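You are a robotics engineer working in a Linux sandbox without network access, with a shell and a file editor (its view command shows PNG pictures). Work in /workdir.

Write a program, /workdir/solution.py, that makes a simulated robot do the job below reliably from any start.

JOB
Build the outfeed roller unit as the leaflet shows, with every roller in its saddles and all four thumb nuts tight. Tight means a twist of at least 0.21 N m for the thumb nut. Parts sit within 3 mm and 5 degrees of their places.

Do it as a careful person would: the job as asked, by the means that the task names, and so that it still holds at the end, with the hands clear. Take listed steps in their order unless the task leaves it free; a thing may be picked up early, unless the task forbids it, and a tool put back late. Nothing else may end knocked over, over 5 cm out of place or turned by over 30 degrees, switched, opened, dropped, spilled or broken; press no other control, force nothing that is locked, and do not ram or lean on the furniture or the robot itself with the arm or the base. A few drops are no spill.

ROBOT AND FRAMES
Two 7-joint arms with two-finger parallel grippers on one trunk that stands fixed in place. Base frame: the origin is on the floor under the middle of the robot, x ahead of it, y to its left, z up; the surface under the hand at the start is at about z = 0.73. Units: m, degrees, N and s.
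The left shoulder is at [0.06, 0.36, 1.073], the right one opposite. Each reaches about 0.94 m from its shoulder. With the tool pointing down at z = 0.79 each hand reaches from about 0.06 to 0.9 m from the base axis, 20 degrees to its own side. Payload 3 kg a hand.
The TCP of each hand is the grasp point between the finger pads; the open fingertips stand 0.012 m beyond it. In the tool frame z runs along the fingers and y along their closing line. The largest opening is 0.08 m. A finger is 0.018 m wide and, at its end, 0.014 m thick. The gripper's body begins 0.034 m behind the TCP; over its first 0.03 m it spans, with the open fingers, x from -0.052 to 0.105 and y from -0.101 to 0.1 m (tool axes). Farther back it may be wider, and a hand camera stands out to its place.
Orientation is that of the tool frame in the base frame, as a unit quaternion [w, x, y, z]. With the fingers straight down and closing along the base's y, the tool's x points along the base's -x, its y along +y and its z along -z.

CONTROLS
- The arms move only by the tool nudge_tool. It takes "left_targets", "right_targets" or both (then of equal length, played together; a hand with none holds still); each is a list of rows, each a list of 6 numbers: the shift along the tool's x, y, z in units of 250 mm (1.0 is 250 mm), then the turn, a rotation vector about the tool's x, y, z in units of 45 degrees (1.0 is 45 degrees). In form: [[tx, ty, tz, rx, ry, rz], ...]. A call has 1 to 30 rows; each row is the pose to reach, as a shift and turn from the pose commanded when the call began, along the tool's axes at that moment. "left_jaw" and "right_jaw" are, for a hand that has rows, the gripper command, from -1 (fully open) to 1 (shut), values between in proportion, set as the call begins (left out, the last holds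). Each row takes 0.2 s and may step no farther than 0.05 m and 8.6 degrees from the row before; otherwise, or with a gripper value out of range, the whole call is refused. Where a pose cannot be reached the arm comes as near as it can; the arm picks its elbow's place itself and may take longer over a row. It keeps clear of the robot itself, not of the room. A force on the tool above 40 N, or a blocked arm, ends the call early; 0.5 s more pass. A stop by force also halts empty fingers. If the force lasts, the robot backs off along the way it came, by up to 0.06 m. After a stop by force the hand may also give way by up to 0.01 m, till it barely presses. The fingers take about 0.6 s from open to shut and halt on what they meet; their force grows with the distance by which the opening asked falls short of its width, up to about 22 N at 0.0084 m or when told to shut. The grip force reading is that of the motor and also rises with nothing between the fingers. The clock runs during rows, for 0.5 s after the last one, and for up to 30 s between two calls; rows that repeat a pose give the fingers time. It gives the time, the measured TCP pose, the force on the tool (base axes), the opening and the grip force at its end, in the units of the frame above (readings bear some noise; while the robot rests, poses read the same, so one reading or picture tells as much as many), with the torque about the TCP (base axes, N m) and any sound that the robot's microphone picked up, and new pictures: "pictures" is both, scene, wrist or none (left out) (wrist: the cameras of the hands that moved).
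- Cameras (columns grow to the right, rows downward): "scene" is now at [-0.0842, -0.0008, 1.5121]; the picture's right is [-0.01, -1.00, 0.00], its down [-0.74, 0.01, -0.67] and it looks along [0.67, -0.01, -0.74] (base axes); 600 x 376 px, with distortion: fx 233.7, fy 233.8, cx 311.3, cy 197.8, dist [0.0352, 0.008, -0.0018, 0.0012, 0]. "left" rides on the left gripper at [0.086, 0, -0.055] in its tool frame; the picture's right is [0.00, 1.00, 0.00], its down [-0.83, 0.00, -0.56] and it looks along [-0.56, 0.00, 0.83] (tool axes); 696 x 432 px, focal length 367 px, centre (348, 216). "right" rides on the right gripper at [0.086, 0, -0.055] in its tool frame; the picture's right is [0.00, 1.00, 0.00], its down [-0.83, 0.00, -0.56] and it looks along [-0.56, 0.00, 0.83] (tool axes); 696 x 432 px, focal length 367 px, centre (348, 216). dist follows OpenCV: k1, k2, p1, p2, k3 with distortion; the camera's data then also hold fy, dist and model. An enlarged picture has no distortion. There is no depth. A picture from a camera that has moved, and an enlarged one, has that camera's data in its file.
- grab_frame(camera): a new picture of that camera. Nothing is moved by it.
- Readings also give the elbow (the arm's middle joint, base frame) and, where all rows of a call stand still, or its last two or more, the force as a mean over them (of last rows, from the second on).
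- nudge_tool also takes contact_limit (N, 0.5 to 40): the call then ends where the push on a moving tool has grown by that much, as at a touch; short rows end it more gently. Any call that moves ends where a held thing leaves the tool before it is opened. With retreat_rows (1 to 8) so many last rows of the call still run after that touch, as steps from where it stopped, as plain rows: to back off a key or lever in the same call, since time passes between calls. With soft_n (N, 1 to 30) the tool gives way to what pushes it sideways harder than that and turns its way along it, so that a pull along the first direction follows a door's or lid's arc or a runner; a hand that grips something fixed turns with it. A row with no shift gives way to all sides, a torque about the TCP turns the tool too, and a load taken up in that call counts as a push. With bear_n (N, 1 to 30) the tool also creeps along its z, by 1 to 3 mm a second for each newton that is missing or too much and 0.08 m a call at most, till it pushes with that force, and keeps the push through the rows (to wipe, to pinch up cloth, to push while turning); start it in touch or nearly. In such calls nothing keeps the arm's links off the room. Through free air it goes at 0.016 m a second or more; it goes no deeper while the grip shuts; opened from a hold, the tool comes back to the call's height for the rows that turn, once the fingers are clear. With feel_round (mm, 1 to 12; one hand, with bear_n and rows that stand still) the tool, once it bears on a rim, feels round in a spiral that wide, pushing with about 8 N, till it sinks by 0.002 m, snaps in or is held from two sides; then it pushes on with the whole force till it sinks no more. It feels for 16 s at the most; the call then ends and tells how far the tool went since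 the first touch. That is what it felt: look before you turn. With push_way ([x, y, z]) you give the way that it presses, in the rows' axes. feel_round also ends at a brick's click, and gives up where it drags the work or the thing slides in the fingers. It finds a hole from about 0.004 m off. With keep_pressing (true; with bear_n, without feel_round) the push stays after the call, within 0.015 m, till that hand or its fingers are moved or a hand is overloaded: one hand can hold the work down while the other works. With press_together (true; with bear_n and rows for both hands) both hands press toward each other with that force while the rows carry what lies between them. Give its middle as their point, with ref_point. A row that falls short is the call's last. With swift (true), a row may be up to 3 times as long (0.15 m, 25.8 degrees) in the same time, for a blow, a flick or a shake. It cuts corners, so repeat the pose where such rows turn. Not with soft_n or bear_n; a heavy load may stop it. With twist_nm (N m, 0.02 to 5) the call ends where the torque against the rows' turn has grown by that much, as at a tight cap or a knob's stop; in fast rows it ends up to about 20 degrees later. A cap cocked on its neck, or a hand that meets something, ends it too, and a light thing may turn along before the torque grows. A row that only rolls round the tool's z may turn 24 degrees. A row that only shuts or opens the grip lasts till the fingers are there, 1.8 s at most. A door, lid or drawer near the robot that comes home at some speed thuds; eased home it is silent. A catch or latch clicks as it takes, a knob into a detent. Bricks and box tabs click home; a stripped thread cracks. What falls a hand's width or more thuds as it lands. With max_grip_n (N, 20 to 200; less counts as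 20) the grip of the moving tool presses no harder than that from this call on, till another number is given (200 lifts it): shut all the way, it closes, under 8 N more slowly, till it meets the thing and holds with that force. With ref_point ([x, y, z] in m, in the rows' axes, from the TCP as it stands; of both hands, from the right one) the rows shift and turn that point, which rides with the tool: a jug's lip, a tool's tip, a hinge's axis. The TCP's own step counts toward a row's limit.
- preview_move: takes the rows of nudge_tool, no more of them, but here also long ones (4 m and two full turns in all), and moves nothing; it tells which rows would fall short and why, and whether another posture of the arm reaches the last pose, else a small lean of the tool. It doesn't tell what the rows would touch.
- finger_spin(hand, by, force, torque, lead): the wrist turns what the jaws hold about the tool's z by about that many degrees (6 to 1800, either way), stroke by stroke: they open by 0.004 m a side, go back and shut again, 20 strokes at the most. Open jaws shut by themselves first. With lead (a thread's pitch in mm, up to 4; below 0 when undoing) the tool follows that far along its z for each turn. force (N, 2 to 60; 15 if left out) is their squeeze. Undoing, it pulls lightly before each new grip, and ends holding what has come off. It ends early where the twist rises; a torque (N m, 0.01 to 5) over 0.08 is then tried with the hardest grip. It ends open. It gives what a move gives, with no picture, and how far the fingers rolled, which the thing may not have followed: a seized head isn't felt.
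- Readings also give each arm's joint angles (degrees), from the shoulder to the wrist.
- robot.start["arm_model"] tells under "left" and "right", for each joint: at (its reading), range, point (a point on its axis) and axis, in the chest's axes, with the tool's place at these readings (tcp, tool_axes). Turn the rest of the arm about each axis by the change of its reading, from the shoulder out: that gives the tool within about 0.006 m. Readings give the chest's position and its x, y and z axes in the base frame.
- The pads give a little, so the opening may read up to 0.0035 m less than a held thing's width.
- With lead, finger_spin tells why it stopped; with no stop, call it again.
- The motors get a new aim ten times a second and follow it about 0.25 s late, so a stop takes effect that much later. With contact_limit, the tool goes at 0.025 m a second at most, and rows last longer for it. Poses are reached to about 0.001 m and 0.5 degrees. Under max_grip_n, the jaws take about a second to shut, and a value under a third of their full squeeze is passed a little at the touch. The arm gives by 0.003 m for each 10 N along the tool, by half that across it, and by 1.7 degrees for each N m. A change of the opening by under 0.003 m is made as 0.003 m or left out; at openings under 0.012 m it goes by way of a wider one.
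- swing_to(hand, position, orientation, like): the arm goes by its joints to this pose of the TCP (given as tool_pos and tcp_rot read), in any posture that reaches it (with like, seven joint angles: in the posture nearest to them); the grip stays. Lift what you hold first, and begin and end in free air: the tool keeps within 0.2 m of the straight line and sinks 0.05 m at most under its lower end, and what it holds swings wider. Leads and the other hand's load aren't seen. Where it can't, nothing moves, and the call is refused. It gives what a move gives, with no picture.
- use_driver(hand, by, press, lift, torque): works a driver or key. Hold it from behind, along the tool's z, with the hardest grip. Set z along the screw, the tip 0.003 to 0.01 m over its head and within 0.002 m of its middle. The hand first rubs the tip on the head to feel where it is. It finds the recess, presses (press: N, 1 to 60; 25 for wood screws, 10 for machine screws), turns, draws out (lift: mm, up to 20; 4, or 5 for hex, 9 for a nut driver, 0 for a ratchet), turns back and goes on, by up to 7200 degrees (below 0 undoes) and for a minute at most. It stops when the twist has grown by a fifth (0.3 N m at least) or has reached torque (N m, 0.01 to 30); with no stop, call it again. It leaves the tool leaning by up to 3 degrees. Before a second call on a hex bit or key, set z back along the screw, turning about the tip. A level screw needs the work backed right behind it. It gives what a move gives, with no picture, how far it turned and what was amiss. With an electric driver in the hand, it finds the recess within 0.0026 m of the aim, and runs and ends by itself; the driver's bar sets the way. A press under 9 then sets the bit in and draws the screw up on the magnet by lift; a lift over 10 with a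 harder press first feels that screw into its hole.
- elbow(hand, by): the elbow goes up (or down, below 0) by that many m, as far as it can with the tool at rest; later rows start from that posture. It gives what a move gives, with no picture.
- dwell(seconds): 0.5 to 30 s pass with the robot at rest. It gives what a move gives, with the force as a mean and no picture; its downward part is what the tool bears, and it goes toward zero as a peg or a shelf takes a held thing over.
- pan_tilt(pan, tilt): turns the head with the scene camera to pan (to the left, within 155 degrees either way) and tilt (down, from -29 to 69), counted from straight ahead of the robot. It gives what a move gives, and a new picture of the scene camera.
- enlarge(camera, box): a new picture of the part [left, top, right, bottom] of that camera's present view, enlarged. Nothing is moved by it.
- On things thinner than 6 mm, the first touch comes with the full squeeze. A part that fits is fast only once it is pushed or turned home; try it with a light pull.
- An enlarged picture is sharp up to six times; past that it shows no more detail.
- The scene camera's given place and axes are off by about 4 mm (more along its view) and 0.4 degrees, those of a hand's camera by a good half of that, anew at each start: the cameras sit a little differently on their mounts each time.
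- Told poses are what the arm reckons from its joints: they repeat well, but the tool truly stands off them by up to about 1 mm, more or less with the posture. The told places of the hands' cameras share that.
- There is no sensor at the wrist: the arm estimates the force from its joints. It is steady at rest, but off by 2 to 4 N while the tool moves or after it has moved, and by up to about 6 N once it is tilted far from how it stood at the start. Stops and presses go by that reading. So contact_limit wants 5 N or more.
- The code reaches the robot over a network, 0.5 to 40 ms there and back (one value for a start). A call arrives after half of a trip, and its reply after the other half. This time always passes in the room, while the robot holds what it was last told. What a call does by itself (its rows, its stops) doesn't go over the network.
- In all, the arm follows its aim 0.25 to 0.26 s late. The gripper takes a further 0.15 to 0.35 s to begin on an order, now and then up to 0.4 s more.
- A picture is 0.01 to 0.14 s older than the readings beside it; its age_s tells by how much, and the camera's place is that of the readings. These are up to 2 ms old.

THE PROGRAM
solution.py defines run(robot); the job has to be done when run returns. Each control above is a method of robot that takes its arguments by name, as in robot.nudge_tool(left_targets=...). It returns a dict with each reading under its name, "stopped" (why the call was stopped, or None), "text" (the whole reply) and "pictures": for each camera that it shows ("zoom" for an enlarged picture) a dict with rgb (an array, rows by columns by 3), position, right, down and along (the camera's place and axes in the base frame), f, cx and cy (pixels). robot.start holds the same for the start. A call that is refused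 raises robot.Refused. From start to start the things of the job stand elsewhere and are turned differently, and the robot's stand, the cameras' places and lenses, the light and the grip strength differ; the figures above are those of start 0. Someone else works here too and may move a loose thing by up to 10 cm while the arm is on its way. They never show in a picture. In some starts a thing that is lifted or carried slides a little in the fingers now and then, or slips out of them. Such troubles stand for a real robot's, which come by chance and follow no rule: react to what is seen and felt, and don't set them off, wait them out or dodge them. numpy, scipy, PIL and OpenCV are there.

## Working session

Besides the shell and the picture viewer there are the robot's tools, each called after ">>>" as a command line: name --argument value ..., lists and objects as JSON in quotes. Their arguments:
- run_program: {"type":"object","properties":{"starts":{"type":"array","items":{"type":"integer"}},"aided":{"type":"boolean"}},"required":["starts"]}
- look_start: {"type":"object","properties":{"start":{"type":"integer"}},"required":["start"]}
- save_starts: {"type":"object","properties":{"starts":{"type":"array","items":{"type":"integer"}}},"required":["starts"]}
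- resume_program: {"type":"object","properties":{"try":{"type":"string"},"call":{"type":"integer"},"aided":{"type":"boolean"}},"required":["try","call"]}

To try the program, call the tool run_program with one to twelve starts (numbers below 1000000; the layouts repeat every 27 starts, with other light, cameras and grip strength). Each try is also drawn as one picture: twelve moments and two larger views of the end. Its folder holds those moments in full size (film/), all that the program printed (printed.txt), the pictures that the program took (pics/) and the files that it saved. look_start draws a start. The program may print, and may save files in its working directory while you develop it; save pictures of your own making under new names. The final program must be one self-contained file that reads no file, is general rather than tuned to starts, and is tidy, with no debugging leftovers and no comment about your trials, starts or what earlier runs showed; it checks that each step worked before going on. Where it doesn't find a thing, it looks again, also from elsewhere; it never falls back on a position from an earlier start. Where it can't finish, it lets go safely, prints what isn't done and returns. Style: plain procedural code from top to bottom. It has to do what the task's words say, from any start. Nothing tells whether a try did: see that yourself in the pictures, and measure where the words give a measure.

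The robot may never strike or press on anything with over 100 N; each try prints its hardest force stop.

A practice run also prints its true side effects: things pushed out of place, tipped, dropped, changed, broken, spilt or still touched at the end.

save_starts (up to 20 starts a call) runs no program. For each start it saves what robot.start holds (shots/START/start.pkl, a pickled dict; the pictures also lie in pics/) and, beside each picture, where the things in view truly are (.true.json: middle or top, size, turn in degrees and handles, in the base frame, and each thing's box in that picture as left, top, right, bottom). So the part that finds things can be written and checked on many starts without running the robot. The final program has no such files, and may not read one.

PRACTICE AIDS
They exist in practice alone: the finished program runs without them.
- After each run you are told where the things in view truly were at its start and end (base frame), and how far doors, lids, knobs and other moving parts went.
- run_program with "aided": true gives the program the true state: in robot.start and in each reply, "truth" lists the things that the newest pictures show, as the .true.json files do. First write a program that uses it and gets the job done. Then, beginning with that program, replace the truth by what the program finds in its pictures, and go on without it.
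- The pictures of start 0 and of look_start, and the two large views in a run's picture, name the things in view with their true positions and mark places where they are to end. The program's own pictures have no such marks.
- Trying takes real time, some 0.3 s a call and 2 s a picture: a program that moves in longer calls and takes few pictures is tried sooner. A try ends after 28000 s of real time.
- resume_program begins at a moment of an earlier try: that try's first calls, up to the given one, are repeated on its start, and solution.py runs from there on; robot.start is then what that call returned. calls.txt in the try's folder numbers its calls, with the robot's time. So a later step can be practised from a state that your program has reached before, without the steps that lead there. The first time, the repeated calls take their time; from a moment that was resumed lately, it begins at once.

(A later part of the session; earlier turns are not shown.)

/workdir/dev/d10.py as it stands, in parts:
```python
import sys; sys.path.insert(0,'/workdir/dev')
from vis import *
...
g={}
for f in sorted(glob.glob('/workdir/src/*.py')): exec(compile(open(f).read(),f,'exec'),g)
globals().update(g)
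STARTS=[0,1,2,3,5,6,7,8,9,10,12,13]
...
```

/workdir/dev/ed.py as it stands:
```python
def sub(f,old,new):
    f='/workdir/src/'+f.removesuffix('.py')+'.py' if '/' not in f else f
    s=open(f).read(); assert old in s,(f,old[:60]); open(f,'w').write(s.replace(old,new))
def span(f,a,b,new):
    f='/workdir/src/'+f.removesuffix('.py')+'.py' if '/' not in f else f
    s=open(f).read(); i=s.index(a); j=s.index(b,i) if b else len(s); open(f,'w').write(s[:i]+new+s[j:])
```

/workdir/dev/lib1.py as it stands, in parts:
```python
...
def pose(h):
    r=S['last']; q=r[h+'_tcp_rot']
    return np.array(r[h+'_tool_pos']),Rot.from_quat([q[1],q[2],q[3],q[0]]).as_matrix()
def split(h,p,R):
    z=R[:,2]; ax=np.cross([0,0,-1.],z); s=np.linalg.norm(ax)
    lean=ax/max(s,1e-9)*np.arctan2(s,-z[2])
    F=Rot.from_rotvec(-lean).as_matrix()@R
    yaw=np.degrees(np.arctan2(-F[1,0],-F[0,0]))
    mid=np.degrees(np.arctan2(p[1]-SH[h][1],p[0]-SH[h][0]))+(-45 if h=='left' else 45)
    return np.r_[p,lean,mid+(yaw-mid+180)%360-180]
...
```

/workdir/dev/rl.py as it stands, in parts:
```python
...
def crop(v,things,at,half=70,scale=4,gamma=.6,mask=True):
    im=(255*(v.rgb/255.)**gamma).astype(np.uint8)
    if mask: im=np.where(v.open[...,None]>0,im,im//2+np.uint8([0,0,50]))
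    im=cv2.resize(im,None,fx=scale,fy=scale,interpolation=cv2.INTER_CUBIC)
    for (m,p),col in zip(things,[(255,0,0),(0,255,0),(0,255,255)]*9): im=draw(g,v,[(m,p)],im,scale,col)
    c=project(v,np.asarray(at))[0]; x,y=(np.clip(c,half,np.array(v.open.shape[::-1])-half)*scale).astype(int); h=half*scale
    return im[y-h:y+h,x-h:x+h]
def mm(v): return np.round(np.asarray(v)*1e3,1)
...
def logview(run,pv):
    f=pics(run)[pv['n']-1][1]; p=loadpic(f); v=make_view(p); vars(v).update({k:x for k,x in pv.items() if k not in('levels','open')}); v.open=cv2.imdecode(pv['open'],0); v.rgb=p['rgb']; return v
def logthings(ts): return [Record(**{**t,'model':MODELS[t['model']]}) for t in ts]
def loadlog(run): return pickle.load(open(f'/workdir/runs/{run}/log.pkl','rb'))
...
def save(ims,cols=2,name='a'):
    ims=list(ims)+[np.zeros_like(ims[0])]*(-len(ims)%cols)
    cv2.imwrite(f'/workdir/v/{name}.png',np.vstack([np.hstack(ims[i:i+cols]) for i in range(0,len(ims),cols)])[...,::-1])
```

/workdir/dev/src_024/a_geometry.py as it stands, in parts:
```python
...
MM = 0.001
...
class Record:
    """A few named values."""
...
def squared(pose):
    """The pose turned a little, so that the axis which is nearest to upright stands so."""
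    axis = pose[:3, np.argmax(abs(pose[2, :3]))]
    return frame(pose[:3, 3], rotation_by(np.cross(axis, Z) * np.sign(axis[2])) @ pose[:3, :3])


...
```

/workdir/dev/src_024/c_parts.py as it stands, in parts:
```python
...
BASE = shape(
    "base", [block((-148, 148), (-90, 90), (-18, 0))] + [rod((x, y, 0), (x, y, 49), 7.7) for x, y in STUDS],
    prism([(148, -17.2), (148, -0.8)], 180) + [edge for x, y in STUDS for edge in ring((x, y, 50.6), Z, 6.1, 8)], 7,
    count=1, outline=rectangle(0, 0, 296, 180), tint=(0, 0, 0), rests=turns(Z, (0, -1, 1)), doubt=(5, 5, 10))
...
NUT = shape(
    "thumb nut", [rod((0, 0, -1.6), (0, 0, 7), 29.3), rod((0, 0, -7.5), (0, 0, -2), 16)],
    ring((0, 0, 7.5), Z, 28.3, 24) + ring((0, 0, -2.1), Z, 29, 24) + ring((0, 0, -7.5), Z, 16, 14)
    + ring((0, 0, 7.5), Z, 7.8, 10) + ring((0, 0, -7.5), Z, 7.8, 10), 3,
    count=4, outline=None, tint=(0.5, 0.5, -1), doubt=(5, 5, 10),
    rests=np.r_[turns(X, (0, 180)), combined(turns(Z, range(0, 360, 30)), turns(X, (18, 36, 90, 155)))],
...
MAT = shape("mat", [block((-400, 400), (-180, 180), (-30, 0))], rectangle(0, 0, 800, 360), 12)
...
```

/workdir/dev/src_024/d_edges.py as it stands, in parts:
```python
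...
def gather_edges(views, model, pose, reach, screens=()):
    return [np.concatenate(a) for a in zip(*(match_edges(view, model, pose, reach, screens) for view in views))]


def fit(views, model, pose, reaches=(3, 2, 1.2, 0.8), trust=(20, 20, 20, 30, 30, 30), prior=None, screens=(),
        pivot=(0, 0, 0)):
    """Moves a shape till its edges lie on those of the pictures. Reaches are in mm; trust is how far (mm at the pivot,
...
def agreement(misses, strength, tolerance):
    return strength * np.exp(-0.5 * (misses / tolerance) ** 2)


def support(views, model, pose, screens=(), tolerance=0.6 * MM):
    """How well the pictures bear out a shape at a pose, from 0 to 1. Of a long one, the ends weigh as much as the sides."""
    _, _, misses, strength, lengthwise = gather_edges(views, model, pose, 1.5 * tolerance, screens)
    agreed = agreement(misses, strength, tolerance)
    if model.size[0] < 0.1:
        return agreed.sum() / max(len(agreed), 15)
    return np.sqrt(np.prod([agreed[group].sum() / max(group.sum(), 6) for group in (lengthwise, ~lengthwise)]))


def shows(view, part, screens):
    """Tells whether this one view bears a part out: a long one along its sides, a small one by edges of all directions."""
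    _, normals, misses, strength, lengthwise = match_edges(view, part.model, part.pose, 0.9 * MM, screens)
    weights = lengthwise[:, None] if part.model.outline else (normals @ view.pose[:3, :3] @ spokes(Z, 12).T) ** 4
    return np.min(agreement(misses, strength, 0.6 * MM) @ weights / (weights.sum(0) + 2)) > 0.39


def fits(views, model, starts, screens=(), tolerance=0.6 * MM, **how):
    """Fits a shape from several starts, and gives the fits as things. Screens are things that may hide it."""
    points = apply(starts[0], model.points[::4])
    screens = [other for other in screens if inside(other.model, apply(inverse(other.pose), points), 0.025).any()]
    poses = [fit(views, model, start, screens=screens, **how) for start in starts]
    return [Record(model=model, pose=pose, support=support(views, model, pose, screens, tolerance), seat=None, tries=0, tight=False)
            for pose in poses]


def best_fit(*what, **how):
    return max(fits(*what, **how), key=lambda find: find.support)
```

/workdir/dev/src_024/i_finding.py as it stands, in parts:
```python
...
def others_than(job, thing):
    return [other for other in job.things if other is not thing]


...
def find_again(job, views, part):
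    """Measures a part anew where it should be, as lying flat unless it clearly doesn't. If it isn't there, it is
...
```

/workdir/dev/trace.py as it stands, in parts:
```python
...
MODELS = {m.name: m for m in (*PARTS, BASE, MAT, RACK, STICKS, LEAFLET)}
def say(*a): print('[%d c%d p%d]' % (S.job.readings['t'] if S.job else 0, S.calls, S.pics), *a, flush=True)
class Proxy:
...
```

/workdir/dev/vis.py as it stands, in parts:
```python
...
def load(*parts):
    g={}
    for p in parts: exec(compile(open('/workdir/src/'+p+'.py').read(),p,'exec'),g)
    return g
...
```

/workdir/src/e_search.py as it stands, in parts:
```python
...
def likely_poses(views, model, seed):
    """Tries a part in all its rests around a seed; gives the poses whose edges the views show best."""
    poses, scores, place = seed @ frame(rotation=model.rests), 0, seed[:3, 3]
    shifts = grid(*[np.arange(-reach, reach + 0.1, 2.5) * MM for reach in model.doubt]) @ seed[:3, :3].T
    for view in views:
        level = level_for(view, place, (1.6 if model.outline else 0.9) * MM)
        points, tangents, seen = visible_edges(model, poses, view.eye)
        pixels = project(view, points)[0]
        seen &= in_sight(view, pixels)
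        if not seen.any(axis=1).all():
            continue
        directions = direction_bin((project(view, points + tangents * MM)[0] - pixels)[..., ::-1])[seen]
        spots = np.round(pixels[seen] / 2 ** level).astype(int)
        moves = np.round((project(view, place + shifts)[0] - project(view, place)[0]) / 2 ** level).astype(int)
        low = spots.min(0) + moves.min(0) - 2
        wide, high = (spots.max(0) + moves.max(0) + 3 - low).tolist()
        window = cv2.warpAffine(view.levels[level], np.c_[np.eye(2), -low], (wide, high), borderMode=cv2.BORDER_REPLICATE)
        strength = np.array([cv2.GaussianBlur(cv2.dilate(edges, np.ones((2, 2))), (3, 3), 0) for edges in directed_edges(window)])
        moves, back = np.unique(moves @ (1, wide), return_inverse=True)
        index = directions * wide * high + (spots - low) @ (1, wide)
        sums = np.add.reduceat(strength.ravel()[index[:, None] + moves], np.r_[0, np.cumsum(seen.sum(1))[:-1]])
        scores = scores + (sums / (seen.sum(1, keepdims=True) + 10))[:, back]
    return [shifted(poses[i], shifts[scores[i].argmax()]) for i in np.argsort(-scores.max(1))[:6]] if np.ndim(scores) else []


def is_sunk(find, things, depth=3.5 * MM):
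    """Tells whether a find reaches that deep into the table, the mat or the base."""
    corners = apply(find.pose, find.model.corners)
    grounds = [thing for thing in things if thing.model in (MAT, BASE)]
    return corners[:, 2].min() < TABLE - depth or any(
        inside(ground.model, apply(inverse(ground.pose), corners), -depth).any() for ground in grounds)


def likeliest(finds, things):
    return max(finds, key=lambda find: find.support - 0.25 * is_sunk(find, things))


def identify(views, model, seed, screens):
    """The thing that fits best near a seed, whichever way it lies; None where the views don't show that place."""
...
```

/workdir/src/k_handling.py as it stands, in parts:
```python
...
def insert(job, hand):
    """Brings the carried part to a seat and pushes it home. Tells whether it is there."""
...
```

View /workdir/v/b.png

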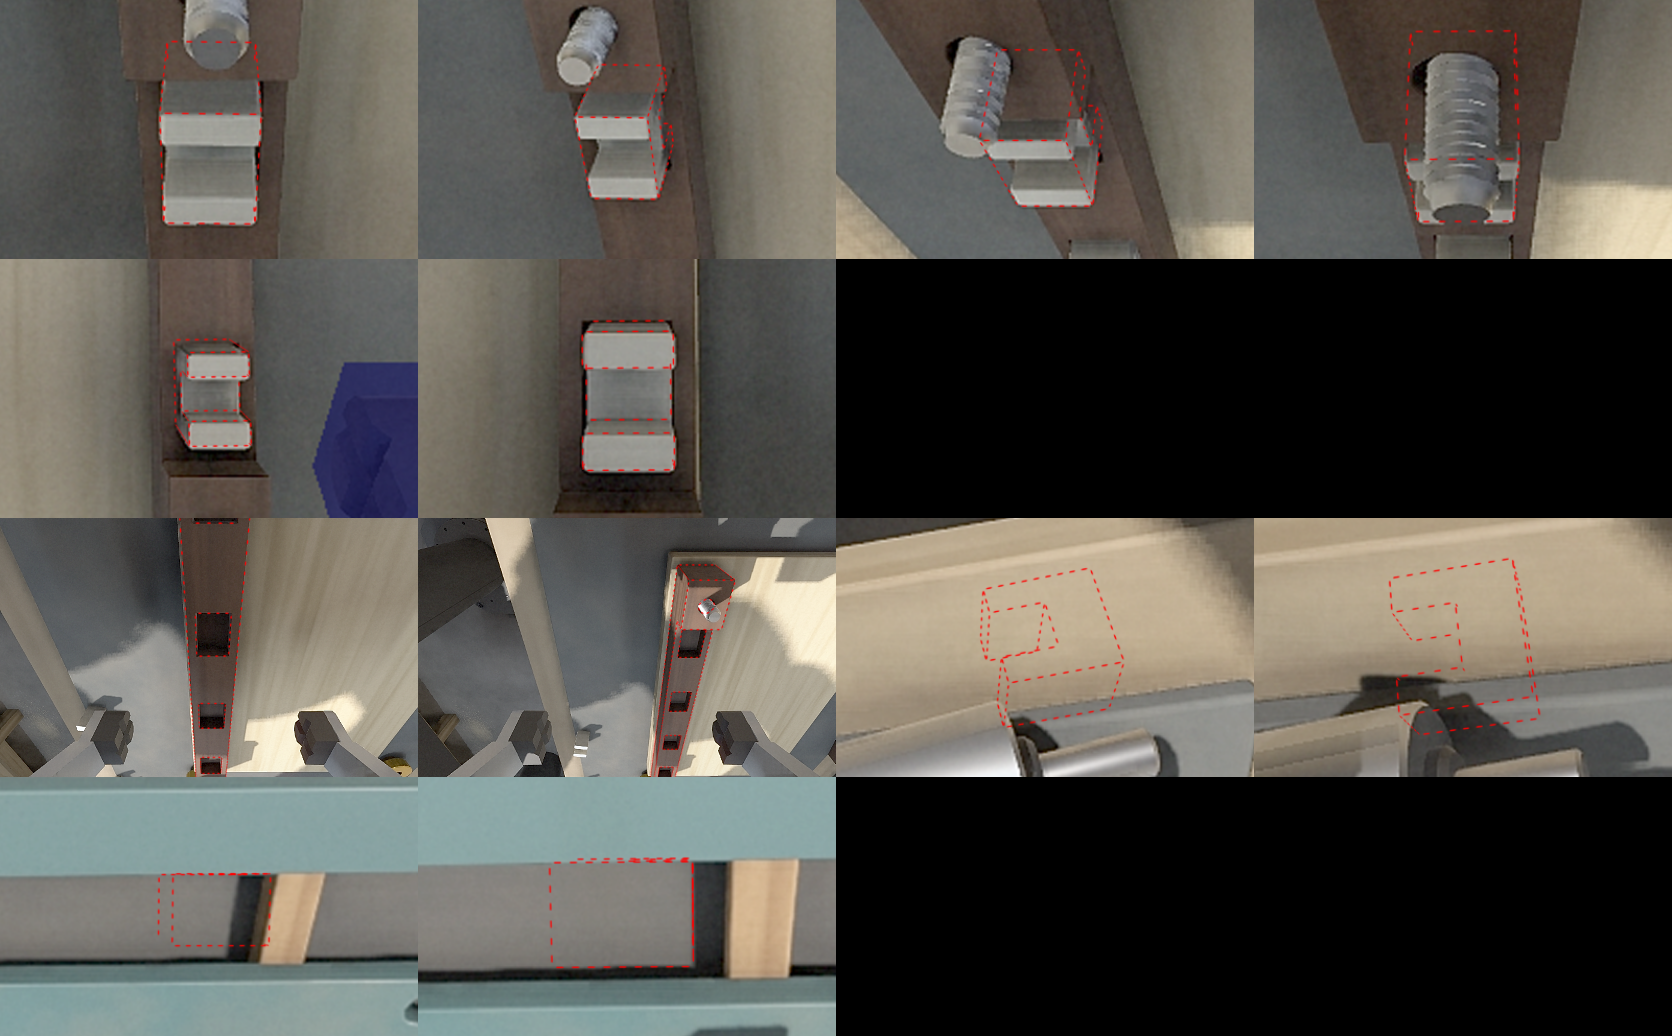

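```bash
cd /workdir && grep -n "support(" src/*.py; rm -rf dev/src_025 && cp -r src dev/src_025 && cat > /tmp/e.py <<'EOF'
import sys; sys.path.insert(0,'/workdir/dev')
from ed import *
span('d_edges.py','def support(','def shows(','''def judged(views, model, pose, screens=(), tolerance=0.6 * MM):
    """A shape at a pose as a find, with the number of its edge points in view and how well the pictures support them,
    from 0 to 1. Of a long one, the ends weigh as much as the sides."""
    _, _, misses, strength, lengthwise = gather_edges(views, model, pose, 1.5 * tolerance, screens)
    agreed = agreement(misses, strength, tolerance)
    if model.size[0] < 0.1:
        support = agreed.sum() / max(len(agreed), 15)
    else:
        support = np.sqrt(np.prod([agreed[group].sum() / max(group.sum(), 6) for group in (lengthwise, ~lengthwise)]))
    return Record(model=model, pose=pose, support=support, edges=len(agreed), seat=None, tries=0, tight=False)


''')
span('d_edges.py','    poses = [fit(views, model, start, screens=screens, **how) for start in starts]','def best_fit','''    return [judged(views, model, fit(views, model, start, screens=screens, **how), screens, tolerance) for start in starts]


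''')
sub('e_search.py','''def likeliest(finds, things):
    return max(finds, key=lambda find: find.support - 0.25 * is_sunk(find, things))
''','''def likeliest(finds, things):
    """Of several readings of one place, the one that explains most edges well and doesn't sink into the ground."""
    most = max(find.edges for find in finds) + 1
    return max(finds, key=lambda find: find.support * np.sqrt(find.edges / most) - 0.25 * is_sunk(find, things))
''')
sub('e_search.py','(sums / (seen.sum(1, keepdims=True) + 10))[:, back]','(sums / np.sqrt(seen.sum(1, keepdims=True) + 10))[:, back]')
EOF
python3 /tmp/e.py
sed -i "s|^globals().update(g)|g.setdefault('support',lambda *a:g['judged'](*a).support)\nglobals().update(g)|; s|glob.glob('/workdir/src/\*.py')|glob.glob(os.environ.get('SRC','/workdir/src')+'/*.py')|" dev/d10.py
sed -i "s|^def say(|def support(*a): return judged(*a).support\ndef say(|" dev/trace.py
cat > dev/regress.py <<'EOF'
from rl import *
out={}
g['spot']=lambda *a:None
for run in sys.argv[2:]:
  for kind,vs,ts,truth,k,h in loadlog(run):
    if kind=='again':
        T=logthings(ts); part=T[k]; V=[logview(run,p) for p in vs]
        job=Record(things=T,base=[t for t in T if t.model is BASE][0],floor=[t for t in T if t.model is MAT][0].pose[2,3]-.009)
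        r=find_again(job,V,part)
        tr=[t for t in truth if part.model.name.split()[-1] in t['name'] and np.linalg.norm(part.pose[:3,3]-t['centre'])<.015]
        out[run,vs[-1]['n']]=(part.model.name,r,part.seat,part.pose,tr)
pickle.dump(out,open(sys.argv[1],'wb'))
EOF
cat > dev/rdiff.py <<'EOF'
import pickle,sys,numpy as np
np.set_printoptions(precision=1,suppress=True,linewidth=200)
a,b=(pickle.load(open(f,'rb')) for f in sys.argv[1:3])
for k in a:
    (m,r,s,p,t),(_,r2,s2,p2,t2)=a[k],b[k]
    if r!=r2 or (r and (s!=s2 or np.linalg.norm((p-p2)[:3,3])>.002 or (m!='roller' and abs(p[2,2]-p2[2,2])>.25))):
        print(k[0][2:],k[1],m[:6],r,s,p[:3,3]*1e3,'%.1f'%p[2,2],'->',r2,s2,p2[:3,3]*1e3,'%.1f'%p2[2,2],[(x['centre'],x['tilt']) for x in t or t2])
for n,d in (('a',a),('b',b)):
    for M in ('saddle','thumb nut','roller','side rail','keeper strip'):
        e=np.array([(p[:3,3]-t[0]['centre'])*1e3 for m,r,s,p,t in d.values() if r and t and m==M and (s is None or M=='thumb nut')])
        if len(e): print(n,M,len(e),'rms',np.sqrt((e**2).mean(0)),'max',abs(e).max(0))
EOF
R="024_start28 024_start29 024_start30 024_start34 024_start35 024_start38 025_start29 025_start30 025_start32 025_start37 025_start38 025_start39"
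time (SRC=/workdir/dev/src_025 ./py dev/regress.py /tmp/ra.pkl $R & ./py dev/regress.py /tmp/rb.pkl $R; wait); python3 dev/rdiff.py /tmp/ra.pkl /tmp/rb.pkl
```

```text
src/d_edges.py:150:def support(views, model, pose, screens=(), tolerance=0.6 * MM):
src/d_edges.py:171:    return [Record(model=model, pose=pose, support=support(views, model, pose, screens, tolerance), seat=None, tries=0, tight=False)
4_start28 125 saddle True None [351.3 -14.9 741.3] 0.0 -> True None [348.9 -14.4 741.7] 0.2 [([0.351, -0.015, 0.742], 90)]
4_start29 279 thumb  True None [ 910.4 -282.   743.9] -0.0 -> True None [ 905.3 -281.5  744.2] 0.0 []
5_start29 274 thumb  True None [ 910.7 -281.8  743.7] -0.0 -> True None [ 905.  -281.5  744.2] 0.0 []
5_start29 294 thumb  True None [ 595.1 -152.6  742.2] -1.0 -> False None [ 595.1 -152.7  742.2] -1.0 []
5_start29 324 thumb  True None [ 556.9 -189.3  749.8] 0.9 -> True None [ 555.8 -191.   743.9] -1.0 []
5_start32 287 thumb  True None [ 622.3 -156.5  752.8] -0.0 -> True None [ 627.  -157.   752.8] 0.0 []
5_start37 140 saddle True None [ 793.2 -133.   780.1] -1.0 -> True 0 [ 792.9 -132.9  780.6] 1.0 [([0.793, -0.133, 0.78], 0)]
5_start37 142 saddle True None [ 792.9 -133.8  780.4] -1.0 -> True None [ 791.6 -133.4  780.3] 1.0 [([0.793, -0.133, 0.78], 0)]
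5_start39 149 saddle True None [ 543.3 -338.7  758.8] 0.0 -> False None [ 536.5 -326.1  760.6] 0.0 []
a saddle 180 rms [0.6 0.5 0.8] max [2.2 1.5 3.1]
a thumb nut 1 rms [0.  1.  0.3] max [0.  1.  0.3]
a roller 46 rms [0.5 0.6 0.7] max [1.3 1.5 1.6]
a side rail 47 rms [0.7 0.8 0.9] max [1.5 2.8 2.6]
a keeper strip 22 rms [0.7 0.3 0.8] max [1.4 0.7 1.8]
b saddle 179 rms [0.6 0.5 0.8] max [2.2 1.5 3.1]
b thumb nut 1 rms [0.  1.  0.3] max [0.  1.  0.3]
b roller 46 rms [0.5 0.6 0.7] max [1.3 1.5 1.6]
b side rail 47 rms [0.7 0.8 0.9] max [1.5 2.8 2.6]
b keeper strip 22 rms [0.7 0.3 0.8] max [1.4 0.7 1.8]
real	3m16.184s
user	6m11.588s
sys	0m13.567s
```

```bash
cd /workdir && cat > /tmp/t.py <<'EOF'
import sys; sys.path.insert(0,'/workdir/dev')
from rl import *
run='025_start29'; ims=[]
for kind,vs,ts,truth,k,h in loadlog(run):
    if kind=='again' and vs[-1]['n'] in (279,294,362,377):
        T=logthings(ts); part=T[k]; V=[logview(run,p) for p in vs]; others=others_than(Record(things=T),part)
        print(vs[-1]['n'],mm(part.pose[:3,3]),[mm(v.eye-part.pose[:3,3]) for v in V],'mat',mm([t for t in T if t.model is MAT][0].pose[2,3]))
        for z in (.742,.744,.746,.748):
            P=squared(part.pose); P[2,3]=z
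            f=best_fit(V,NUT,[P],(),reaches=(1.5,1,.7),trust=(5,5,.05,.1,.1,10)); print('  ',z,mm(f.pose[:3,3]),'%.2f'%f.support,f.edges,[round(support([v],NUT,f.pose),2) for v in V])
            if z in(.742,.746) and len(ims)<12: ims+=[crop(v,[(NUT,f.pose)],f.pose[:3,3],50,4) for v in V]
save(ims,4)
EOF
./py /tmp/t.py
```

```text
279 [ 617.8 -172.8  745.8] [array([-58.7, -19.5, 212.9]), array([-19.2,  10. , 144.7])] mat 738.0
   0.742 [ 618.7 -173.4  742. ] 0.62 125 [np.float64(0.56), np.float64(0.69)]
   0.744 [ 618.7 -173.3  744. ] 0.65 125 [np.float64(0.63), np.float64(0.68)]
   0.746 [ 618.7 -173.4  746. ] 0.69 125 [np.float64(0.67), np.float64(0.71)]
   0.748 [ 618.3 -173.5  748. ] 0.67 125 [np.float64(0.64), np.float64(0.71)]
294 [ 596.2 -153.   744.6] [array([  0.5,  61.5, 217.5]), array([ 13.9,  14. , 147.2])] mat 738.0
   0.742 [ 595.1 -152.7  742. ] 0.62 124 [np.float64(0.67), np.float64(0.56)]
   0.744 [ 595.3 -152.3  744. ] 0.61 124 [np.float64(0.66), np.float64(0.56)]
   0.746 [ 595.5 -152.3  746. ] 0.53 124 [np.float64(0.58), np.float64(0.47)]
   0.748 [ 595.6 -153.1  748. ] 0.50 124 [np.float64(0.49), np.float64(0.5)]
362 [555.2 350.1 745.9] [array([-37.8,  47.2, 217.6]), array([  2.5,  20.1, 147.6])] mat 738.0
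   0.742 [555.3 349.8 742. ] 0.59 124 [np.float64(0.55), np.float64(0.64)]
   0.744 [555.  349.9 744. ] 0.60 122 [np.float64(0.53), np.float64(0.69)]
   0.746 [555.3 350.1 746. ] 0.56 122 [np.float64(0.44), np.float64(0.72)]
   0.748 [555.2 350.3 748. ] 0.54 122 [np.float64(0.41), np.float64(0.69)]
377 [553.5 349.9 745.6] [array([-27.3, 135.1,  93.9]), array([-53.8,  91.9,  57.2])] mat 738.0
   0.742 [553.2 350.  742. ] 0.47 133 [np.float64(0.48), np.float64(0.46)]
   0.744 [553.3 349.9 744. ] 0.47 133 [np.float64(0.47), np.float64(0.47)]
   0.746 [553.4 349.6 746. ] 0.74 133 [np.float64(0.74), np.float64(0.74)]
   0.748 [553.1 350.4 748. ] 0.54 133 [np.float64(0.54), np.float64(0.54)]
```

View /workdir/v/a.png

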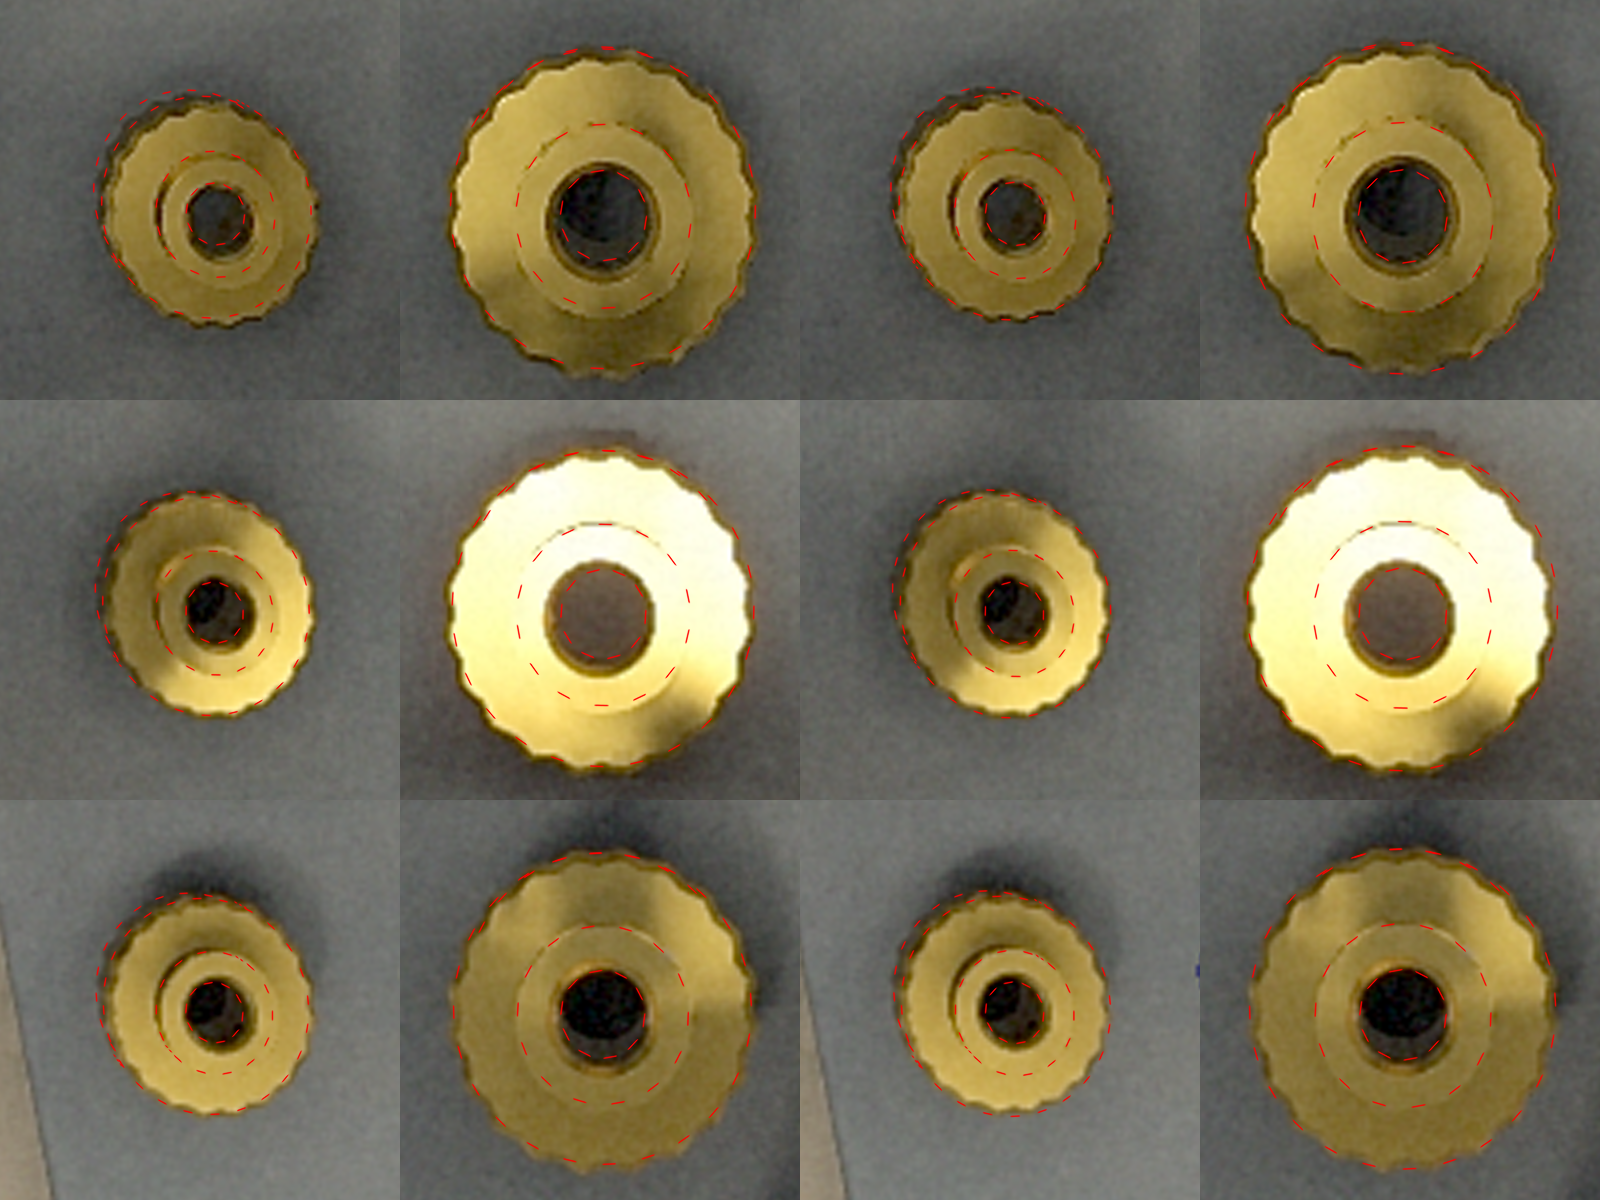

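```bash
cd /workdir && ls && wc -l src/*.py && cat src/k_handling.py
```

```text
dev
pics
py
runs
shots
solution.py
src
start0
v
   80 src/a_geometry.py
   76 src/b_shapes.py
   94 src/c_parts.py
  177 src/d_edges.py
  183 src/e_search.py
   71 src/f_motion.py
  160 src/g_room.py
  104 src/h_looking.py
  200 src/i_finding.py
  143 src/j_planning.py
  249 src/k_handling.py
   79 src/l_job.py
 1616 total


# ---------------------------------------------------------------- handling the parts

TWIST = 0.32
ROLL_TO_SPIN = -90


def beside(job, hand, pose, height, model):
    """A pose over this one, to its side and towards the end of a long part, for a second view."""
    shifts = grid((0.02 + model.size[0] / 4, 0, -0.03), (-0.045, 0.045), (0,))
    poses = raised(pose @ frame(shifts), height)
    return poses[np.argmin(np.minimum(strain(job, hand, poses), 50) + (0, 0, 5, 5, 8, 8))]


def is_holding(job, hand, part):
    return abs(opening(job, hand) - part.width + MM) < 3 * MM


def measure_load(job, hand, view):
    """Measures how the carried part sits in the fingers: as it was gripped, unless it has clearly slid since.
    Tells whether it is held and could be made out."""
    if not is_holding(job, hand, job.load):
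        return False
    part, views = job.load, [in_tool_frame(view)]
    screens = [Record(model=thing.model, pose=inverse(view.tool) @ thing.pose) for thing in job.things]
    pivot = inverse(part.gripped)[:3, 3] * X
    how = dict(screens=screens, tolerance=0.3 * MM, reaches=(2, 1.2, 0.8, 0.5, 0.4), prior=part.gripped, pivot=pivot)
    found = best_fit(views, part.model, [part.held], trust=(0.4, 0.2, 0.4, 0.3, 2 if part.model.outline else 1, 0.15), **how)
    moved = distance(found.pose @ frame(pivot), part.gripped @ frame(pivot)) > 2 * MM
    if found.support < 0.6 or moved:
        slides = grid((0, -4, 4), (0,), (0, -4, 4, 8)) * MM
        tips = turns(Y, np.array([0, -1, 1]) * (4 if part.model.outline else 14))
        middle = (part.held @ frame(pivot))[:3, 3]
        starts = combined(frame(middle + slides), frame(rotation=tips)) @ shifted(part.held, -middle)
        slid = best_fit(views, part.model, starts, trust=(4, 0.2, 6, 0.3, 15, 0.15), **how)
        if slid.support > max(found.support + (-0.02 if moved else 0.12), 0.48):
            found, part.gripped = slid, slid.pose
    if found.support > 0.3:
        part.held = found.pose
    return found.support > 0.3


def carrying_view(job, hand):
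    """Measures the carried part, and gives the view without it; None if the part couldn't be measured."""
    view = snap(job, hand)
    if not measure_load(job, hand, view):
        return None
    job.load.pose = view.tool @ job.load.held
    return masked_view(view, bodies_of([job.load]))


def look_closely(job, part, plan):
    """Measures a part from beside and from over a planned grip. Tells whether it lies loose where it was thought to."""
    expected = part.pose
    views = [look_from(job, plan.hand, pose)
             for pose in (beside(job, plan.hand, plan.pose, 0.09, part.model), raised(plan.pose, 0.04))]
    return (find_again(job, views, part) and part.seat is None and distance(part.pose, expected) < 0.012
            and shows(views[-1], part, others_than(job, part)))


def take(job, part, plan):
    """Grips a part and lifts it. Tells whether it is held."""
    hand = plan.hand
    if not travel(job, hand, raised(plan.pose, 0.03), plan.opening):
        return False
    move(job, hand, plan.pose, contact_limit=8)
    if distance(tool_pose(job, hand), plan.pose) < 2.5 * MM:
        set_jaws(job, hand, 0)
        part.held = part.gripped = shifted(plan.held, (inverse(tool_pose(job, hand)) @ plan.pose)[:3, 3] * (1, 0, 1))
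        part.width, part.origin = plan.width, plan.pose @ plan.held
        if is_holding(job, hand, part):
            job.things, job.load = others_than(job, part), part
        else:
            set_jaws(job, hand, plan.opening)
    move(job, hand, raised(plan.pose, 0.04))
    return job.load is part


def let_go(job, hand):
    """Opens the fingers, rises, and looks where the part has come to lie."""
    part, pose = job.load, tool_pose(job, hand)
    set_jaws(job, hand, part.width + leeway_at(relief(job), pose, part.width))
    part.pose, job.load = pose @ part.held, None
    job.things.append(part)
    check(job, hand, part)


def check(job, hand, part):
    """Rises from a part and measures it from two sides. Tells whether it is in a seat."""
    pose = tool_pose(job, hand)
    move(job, hand, raised(pose, 0.04))
    views = [look_from(job, hand, pose) for pose in (raised(pose, 0.04), beside(job, hand, pose, 0.08, part.model))]
    if distance(pose, job.base.pose) < 0.19:
        measure_unit(job, [masked_view(view, bodies_of([part])) for view in views])
    return find_again(job, views, part) and part.seat is not None


def set_down(job, hand):
    """Sets the carried part down on a free place; if it has slipped out, notes where to seek it."""
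    for _ in range(4):
        goal = plan_rest(job, hand)
        if opening(job, hand) < 5 * MM or travel(job, hand, raised(goal, 0.02), clearance=0.01):
            break
    if opening(job, hand) > 5 * MM:
        move(job, hand, raised(goal, 0.004), raised(goal, -0.001), contact_limit=7)
    if opening(job, hand) > 5 * MM:
        let_go(job, hand)
    else:
        job.load, job.last_seen = None, tool_pose(job, hand)[:3, 3]


def seat_as_seen(job, view, place):
    """Where the carried part is to go. A saddle goes by its rail, which has play on the studs."""
    seat = job.base.pose @ place
    if job.load.model is not SADDLE:
        return seat
    rail = min(things_of(job, RAIL), key=lambda rail: distance(rail.pose, seat))
    seen = best_fit([view], RAIL, [rail.pose], others_than(job, rail), reaches=(1.5, 1, 0.7), trust=(0.6, 0.6, 0.2, 0.1, 0.1, 0.2))
    return seen.pose @ inverse(rail.pose) @ seat


def go_round(job, hand):
    """Presses the tool down a little and takes it round in a level spiral, outwards and back."""
    radii = np.minimum(1.5 + np.arange(27) / 6, np.arange(26, -1, -1) / 1.2) * MM
    move(job, hand, *shifted(raised(tool_pose(job, hand), -2.5 * MM), radii[:, None] * np.tile(spokes(Z, 9), (3, 1))))


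def sway(job, hand, pivot):
    """Swings the tool to and fro about a stud, sinking a little meanwhile."""
    angles = np.sin(np.arange(1, 25) * np.pi / 6) * np.repeat((1.0, 1.6), 12)
    swings = frame(pivot - np.outer(np.linspace(0.5, 2.5, 24), Z * MM), turn(Z, angles)) @ frame(-pivot)
    move(job, hand, *(swings @ tool_pose(job, hand)))


def caught_ends(job, hand, seat):
    """The holes of the carried strip, and which of them stand on the tips of their studs."""
    holes = apply(tool_pose(job, hand) @ job.load.held, np.outer((-128, 128), X * MM))
    return holes, holes[:, 2] > seat[2, 3] + job.load.model.entry - 3.5 * MM


def thread(job, hand, seat):
    """Lowers a strip just onto its studs and seeks those that it misses, for pushed on with one end caught it would jam.
    Tells whether both are in."""
    for _ in range(4):
        move(job, hand, raised(seat @ inverse(job.load.held), job.load.model.entry - 6 * MM), contact_limit=10)
        if not carrying_view(job, hand):
            return False
        holes, caught = caught_ends(job, hand, seat)
        if not caught.any():
            return True
        if caught.all():
            go_round(job, hand)
        else:
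            sway(job, hand, holes[caught.argmin()])
    return False


def push_home(job, hand, seat, depth):
    """Lowers the carried part by that depth into its seat. If it is caught on a rim, it feels round for the way in."""
    part = job.load
    move(job, hand, raised(seat @ inverse(part.held), depth + 0.004))
    if part.model in STRIPS and not thread(job, hand, seat):
        return
    goal = seat @ inverse(part.held)
    height = (tool_pose(job, hand) - goal)[2, 3]
    move(job, hand, raised(goal, height - MM), raised(goal, -0.7 * MM), contact_limit=10)
    if part.model in (SADDLE, ROLLER) and abs((tool_pose(job, hand) - goal)[2, 3] - depth) < 4.5 * MM:
        down = (-tool_pose(job, hand)[2, :3]).tolist()
        note(job, job.robot.nudge_tool(**{hand + "_targets": [[0] * 6] * 2}, bear_n=10, feel_round=3, push_way=down))


def aim(job, hand, place):
    """Carries the part over a place in the unit, looking from the side and from there. Gives the seat as seen, or None."""
    part = job.load
    lookout = beside(job, hand, job.base.pose @ place @ inverse(part.held), part.model.entry + 0.06, part.model)
    far = carrying_view(job, hand) if travel(job, hand, lookout, clearance=0.015) else None
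    if not far:
        return None
    measure_unit(job, [far])
    over = raised(job.base.pose @ place @ inverse(part.held), part.model.entry + 0.012)
    near = carrying_view(job, hand) if travel(job, hand, over) else None
    if not near or plan_seat(job, hand) is None:
        return None
    job.base.seen = measure_unit(job, [far, near])
    return seat_as_seen(job, near, place) if job.base.seen else None


def insert(job, hand):
    """Brings the carried part to a seat and pushes it home. Tells whether it is there."""
    part, model = job.load, job.load.model
    rest = 7.3 * MM * (model is NUT)
    for _ in range(3):
        place = plan_seat(job, hand) if carrying_view(job, hand) else None
        seat = None if place is None else aim(job, hand, place)
        if seat is None:
            return False
        push_home(job, hand, raised(seat, rest), model.entry - rest)
        carrying_view(job, hand)
        across, up, angle = misfit(model, tool_pose(job, hand) @ part.held, raised(seat, rest))
        down = (up < model.entry / MM / 2 and not caught_ends(job, hand, seat)[1].any()) if model in STRIPS else up < 3
        if is_holding(job, hand, part) and down and across < 4.5 and angle < 6:
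            return True
        move(job, hand, raised(tool_pose(job, hand), model.entry + 0.02 - up * MM))
    return False


def spin(job, hand):
    """Spins the nut between the fingers on. Tells whether the twist rose to the torque wanted."""
    reply = note(job, job.robot.finger_spin(hand=hand, by=1800, force=15, torque=TWIST, lead=1.25))
    return "torque asked" in (reply["stopped"] or "")


def tighten(job, nut):
    """Goes on spinning a nut, taking it anew each time, till it is seen to be down and felt to be tight."""
    for _ in range(6):
        poses = within_reach(job, frame(nut.pose[:3, 3])) @ frame(9.8 * MM * Z, tool_turn(np.arange(0, 360, 15)))
        hand = job.hand = min(HANDS, key=lambda hand: strain(job, hand, poses).min() + (hand != job.hand))
        goal = poses[np.argmin(abs(posture(job, hand, poses)[:, 6] - ROLL_TO_SPIN))]
        if not travel(job, hand, raised(goal, 0.025), 0.044) or not move(job, hand, goal, contact_limit=8):
            continue
        resisted = spin(job, hand)
        if not check(job, hand, nut):
            return
        nut.tight = resisted and misfit(NUT, nut.pose, job.base.pose @ NUT.seats[nut.seat])[1] < 1.2
        if nut.tight:
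            return


def fit_part(job, part):
    """One try to bring a part nearer to its seat."""
    part.tries += 1
    rough = plan_grip(job, part, HANDS)
    if rough is None:
        return
    hand = job.hand = rough.hand
    plan = plan_grip(job, part, [hand]) if look_closely(job, part, rough) else None
    job.tried.append((plan or rough).pose)
    if plan is None or not take(job, part, plan):
        return
    if not insert(job, hand):
        set_down(job, hand)
    elif part.model is not NUT:
        let_go(job, hand)
    else:
        spin(job, hand)
        let_go(job, hand)
        if part.seat is not None:
            tighten(job, part)
```

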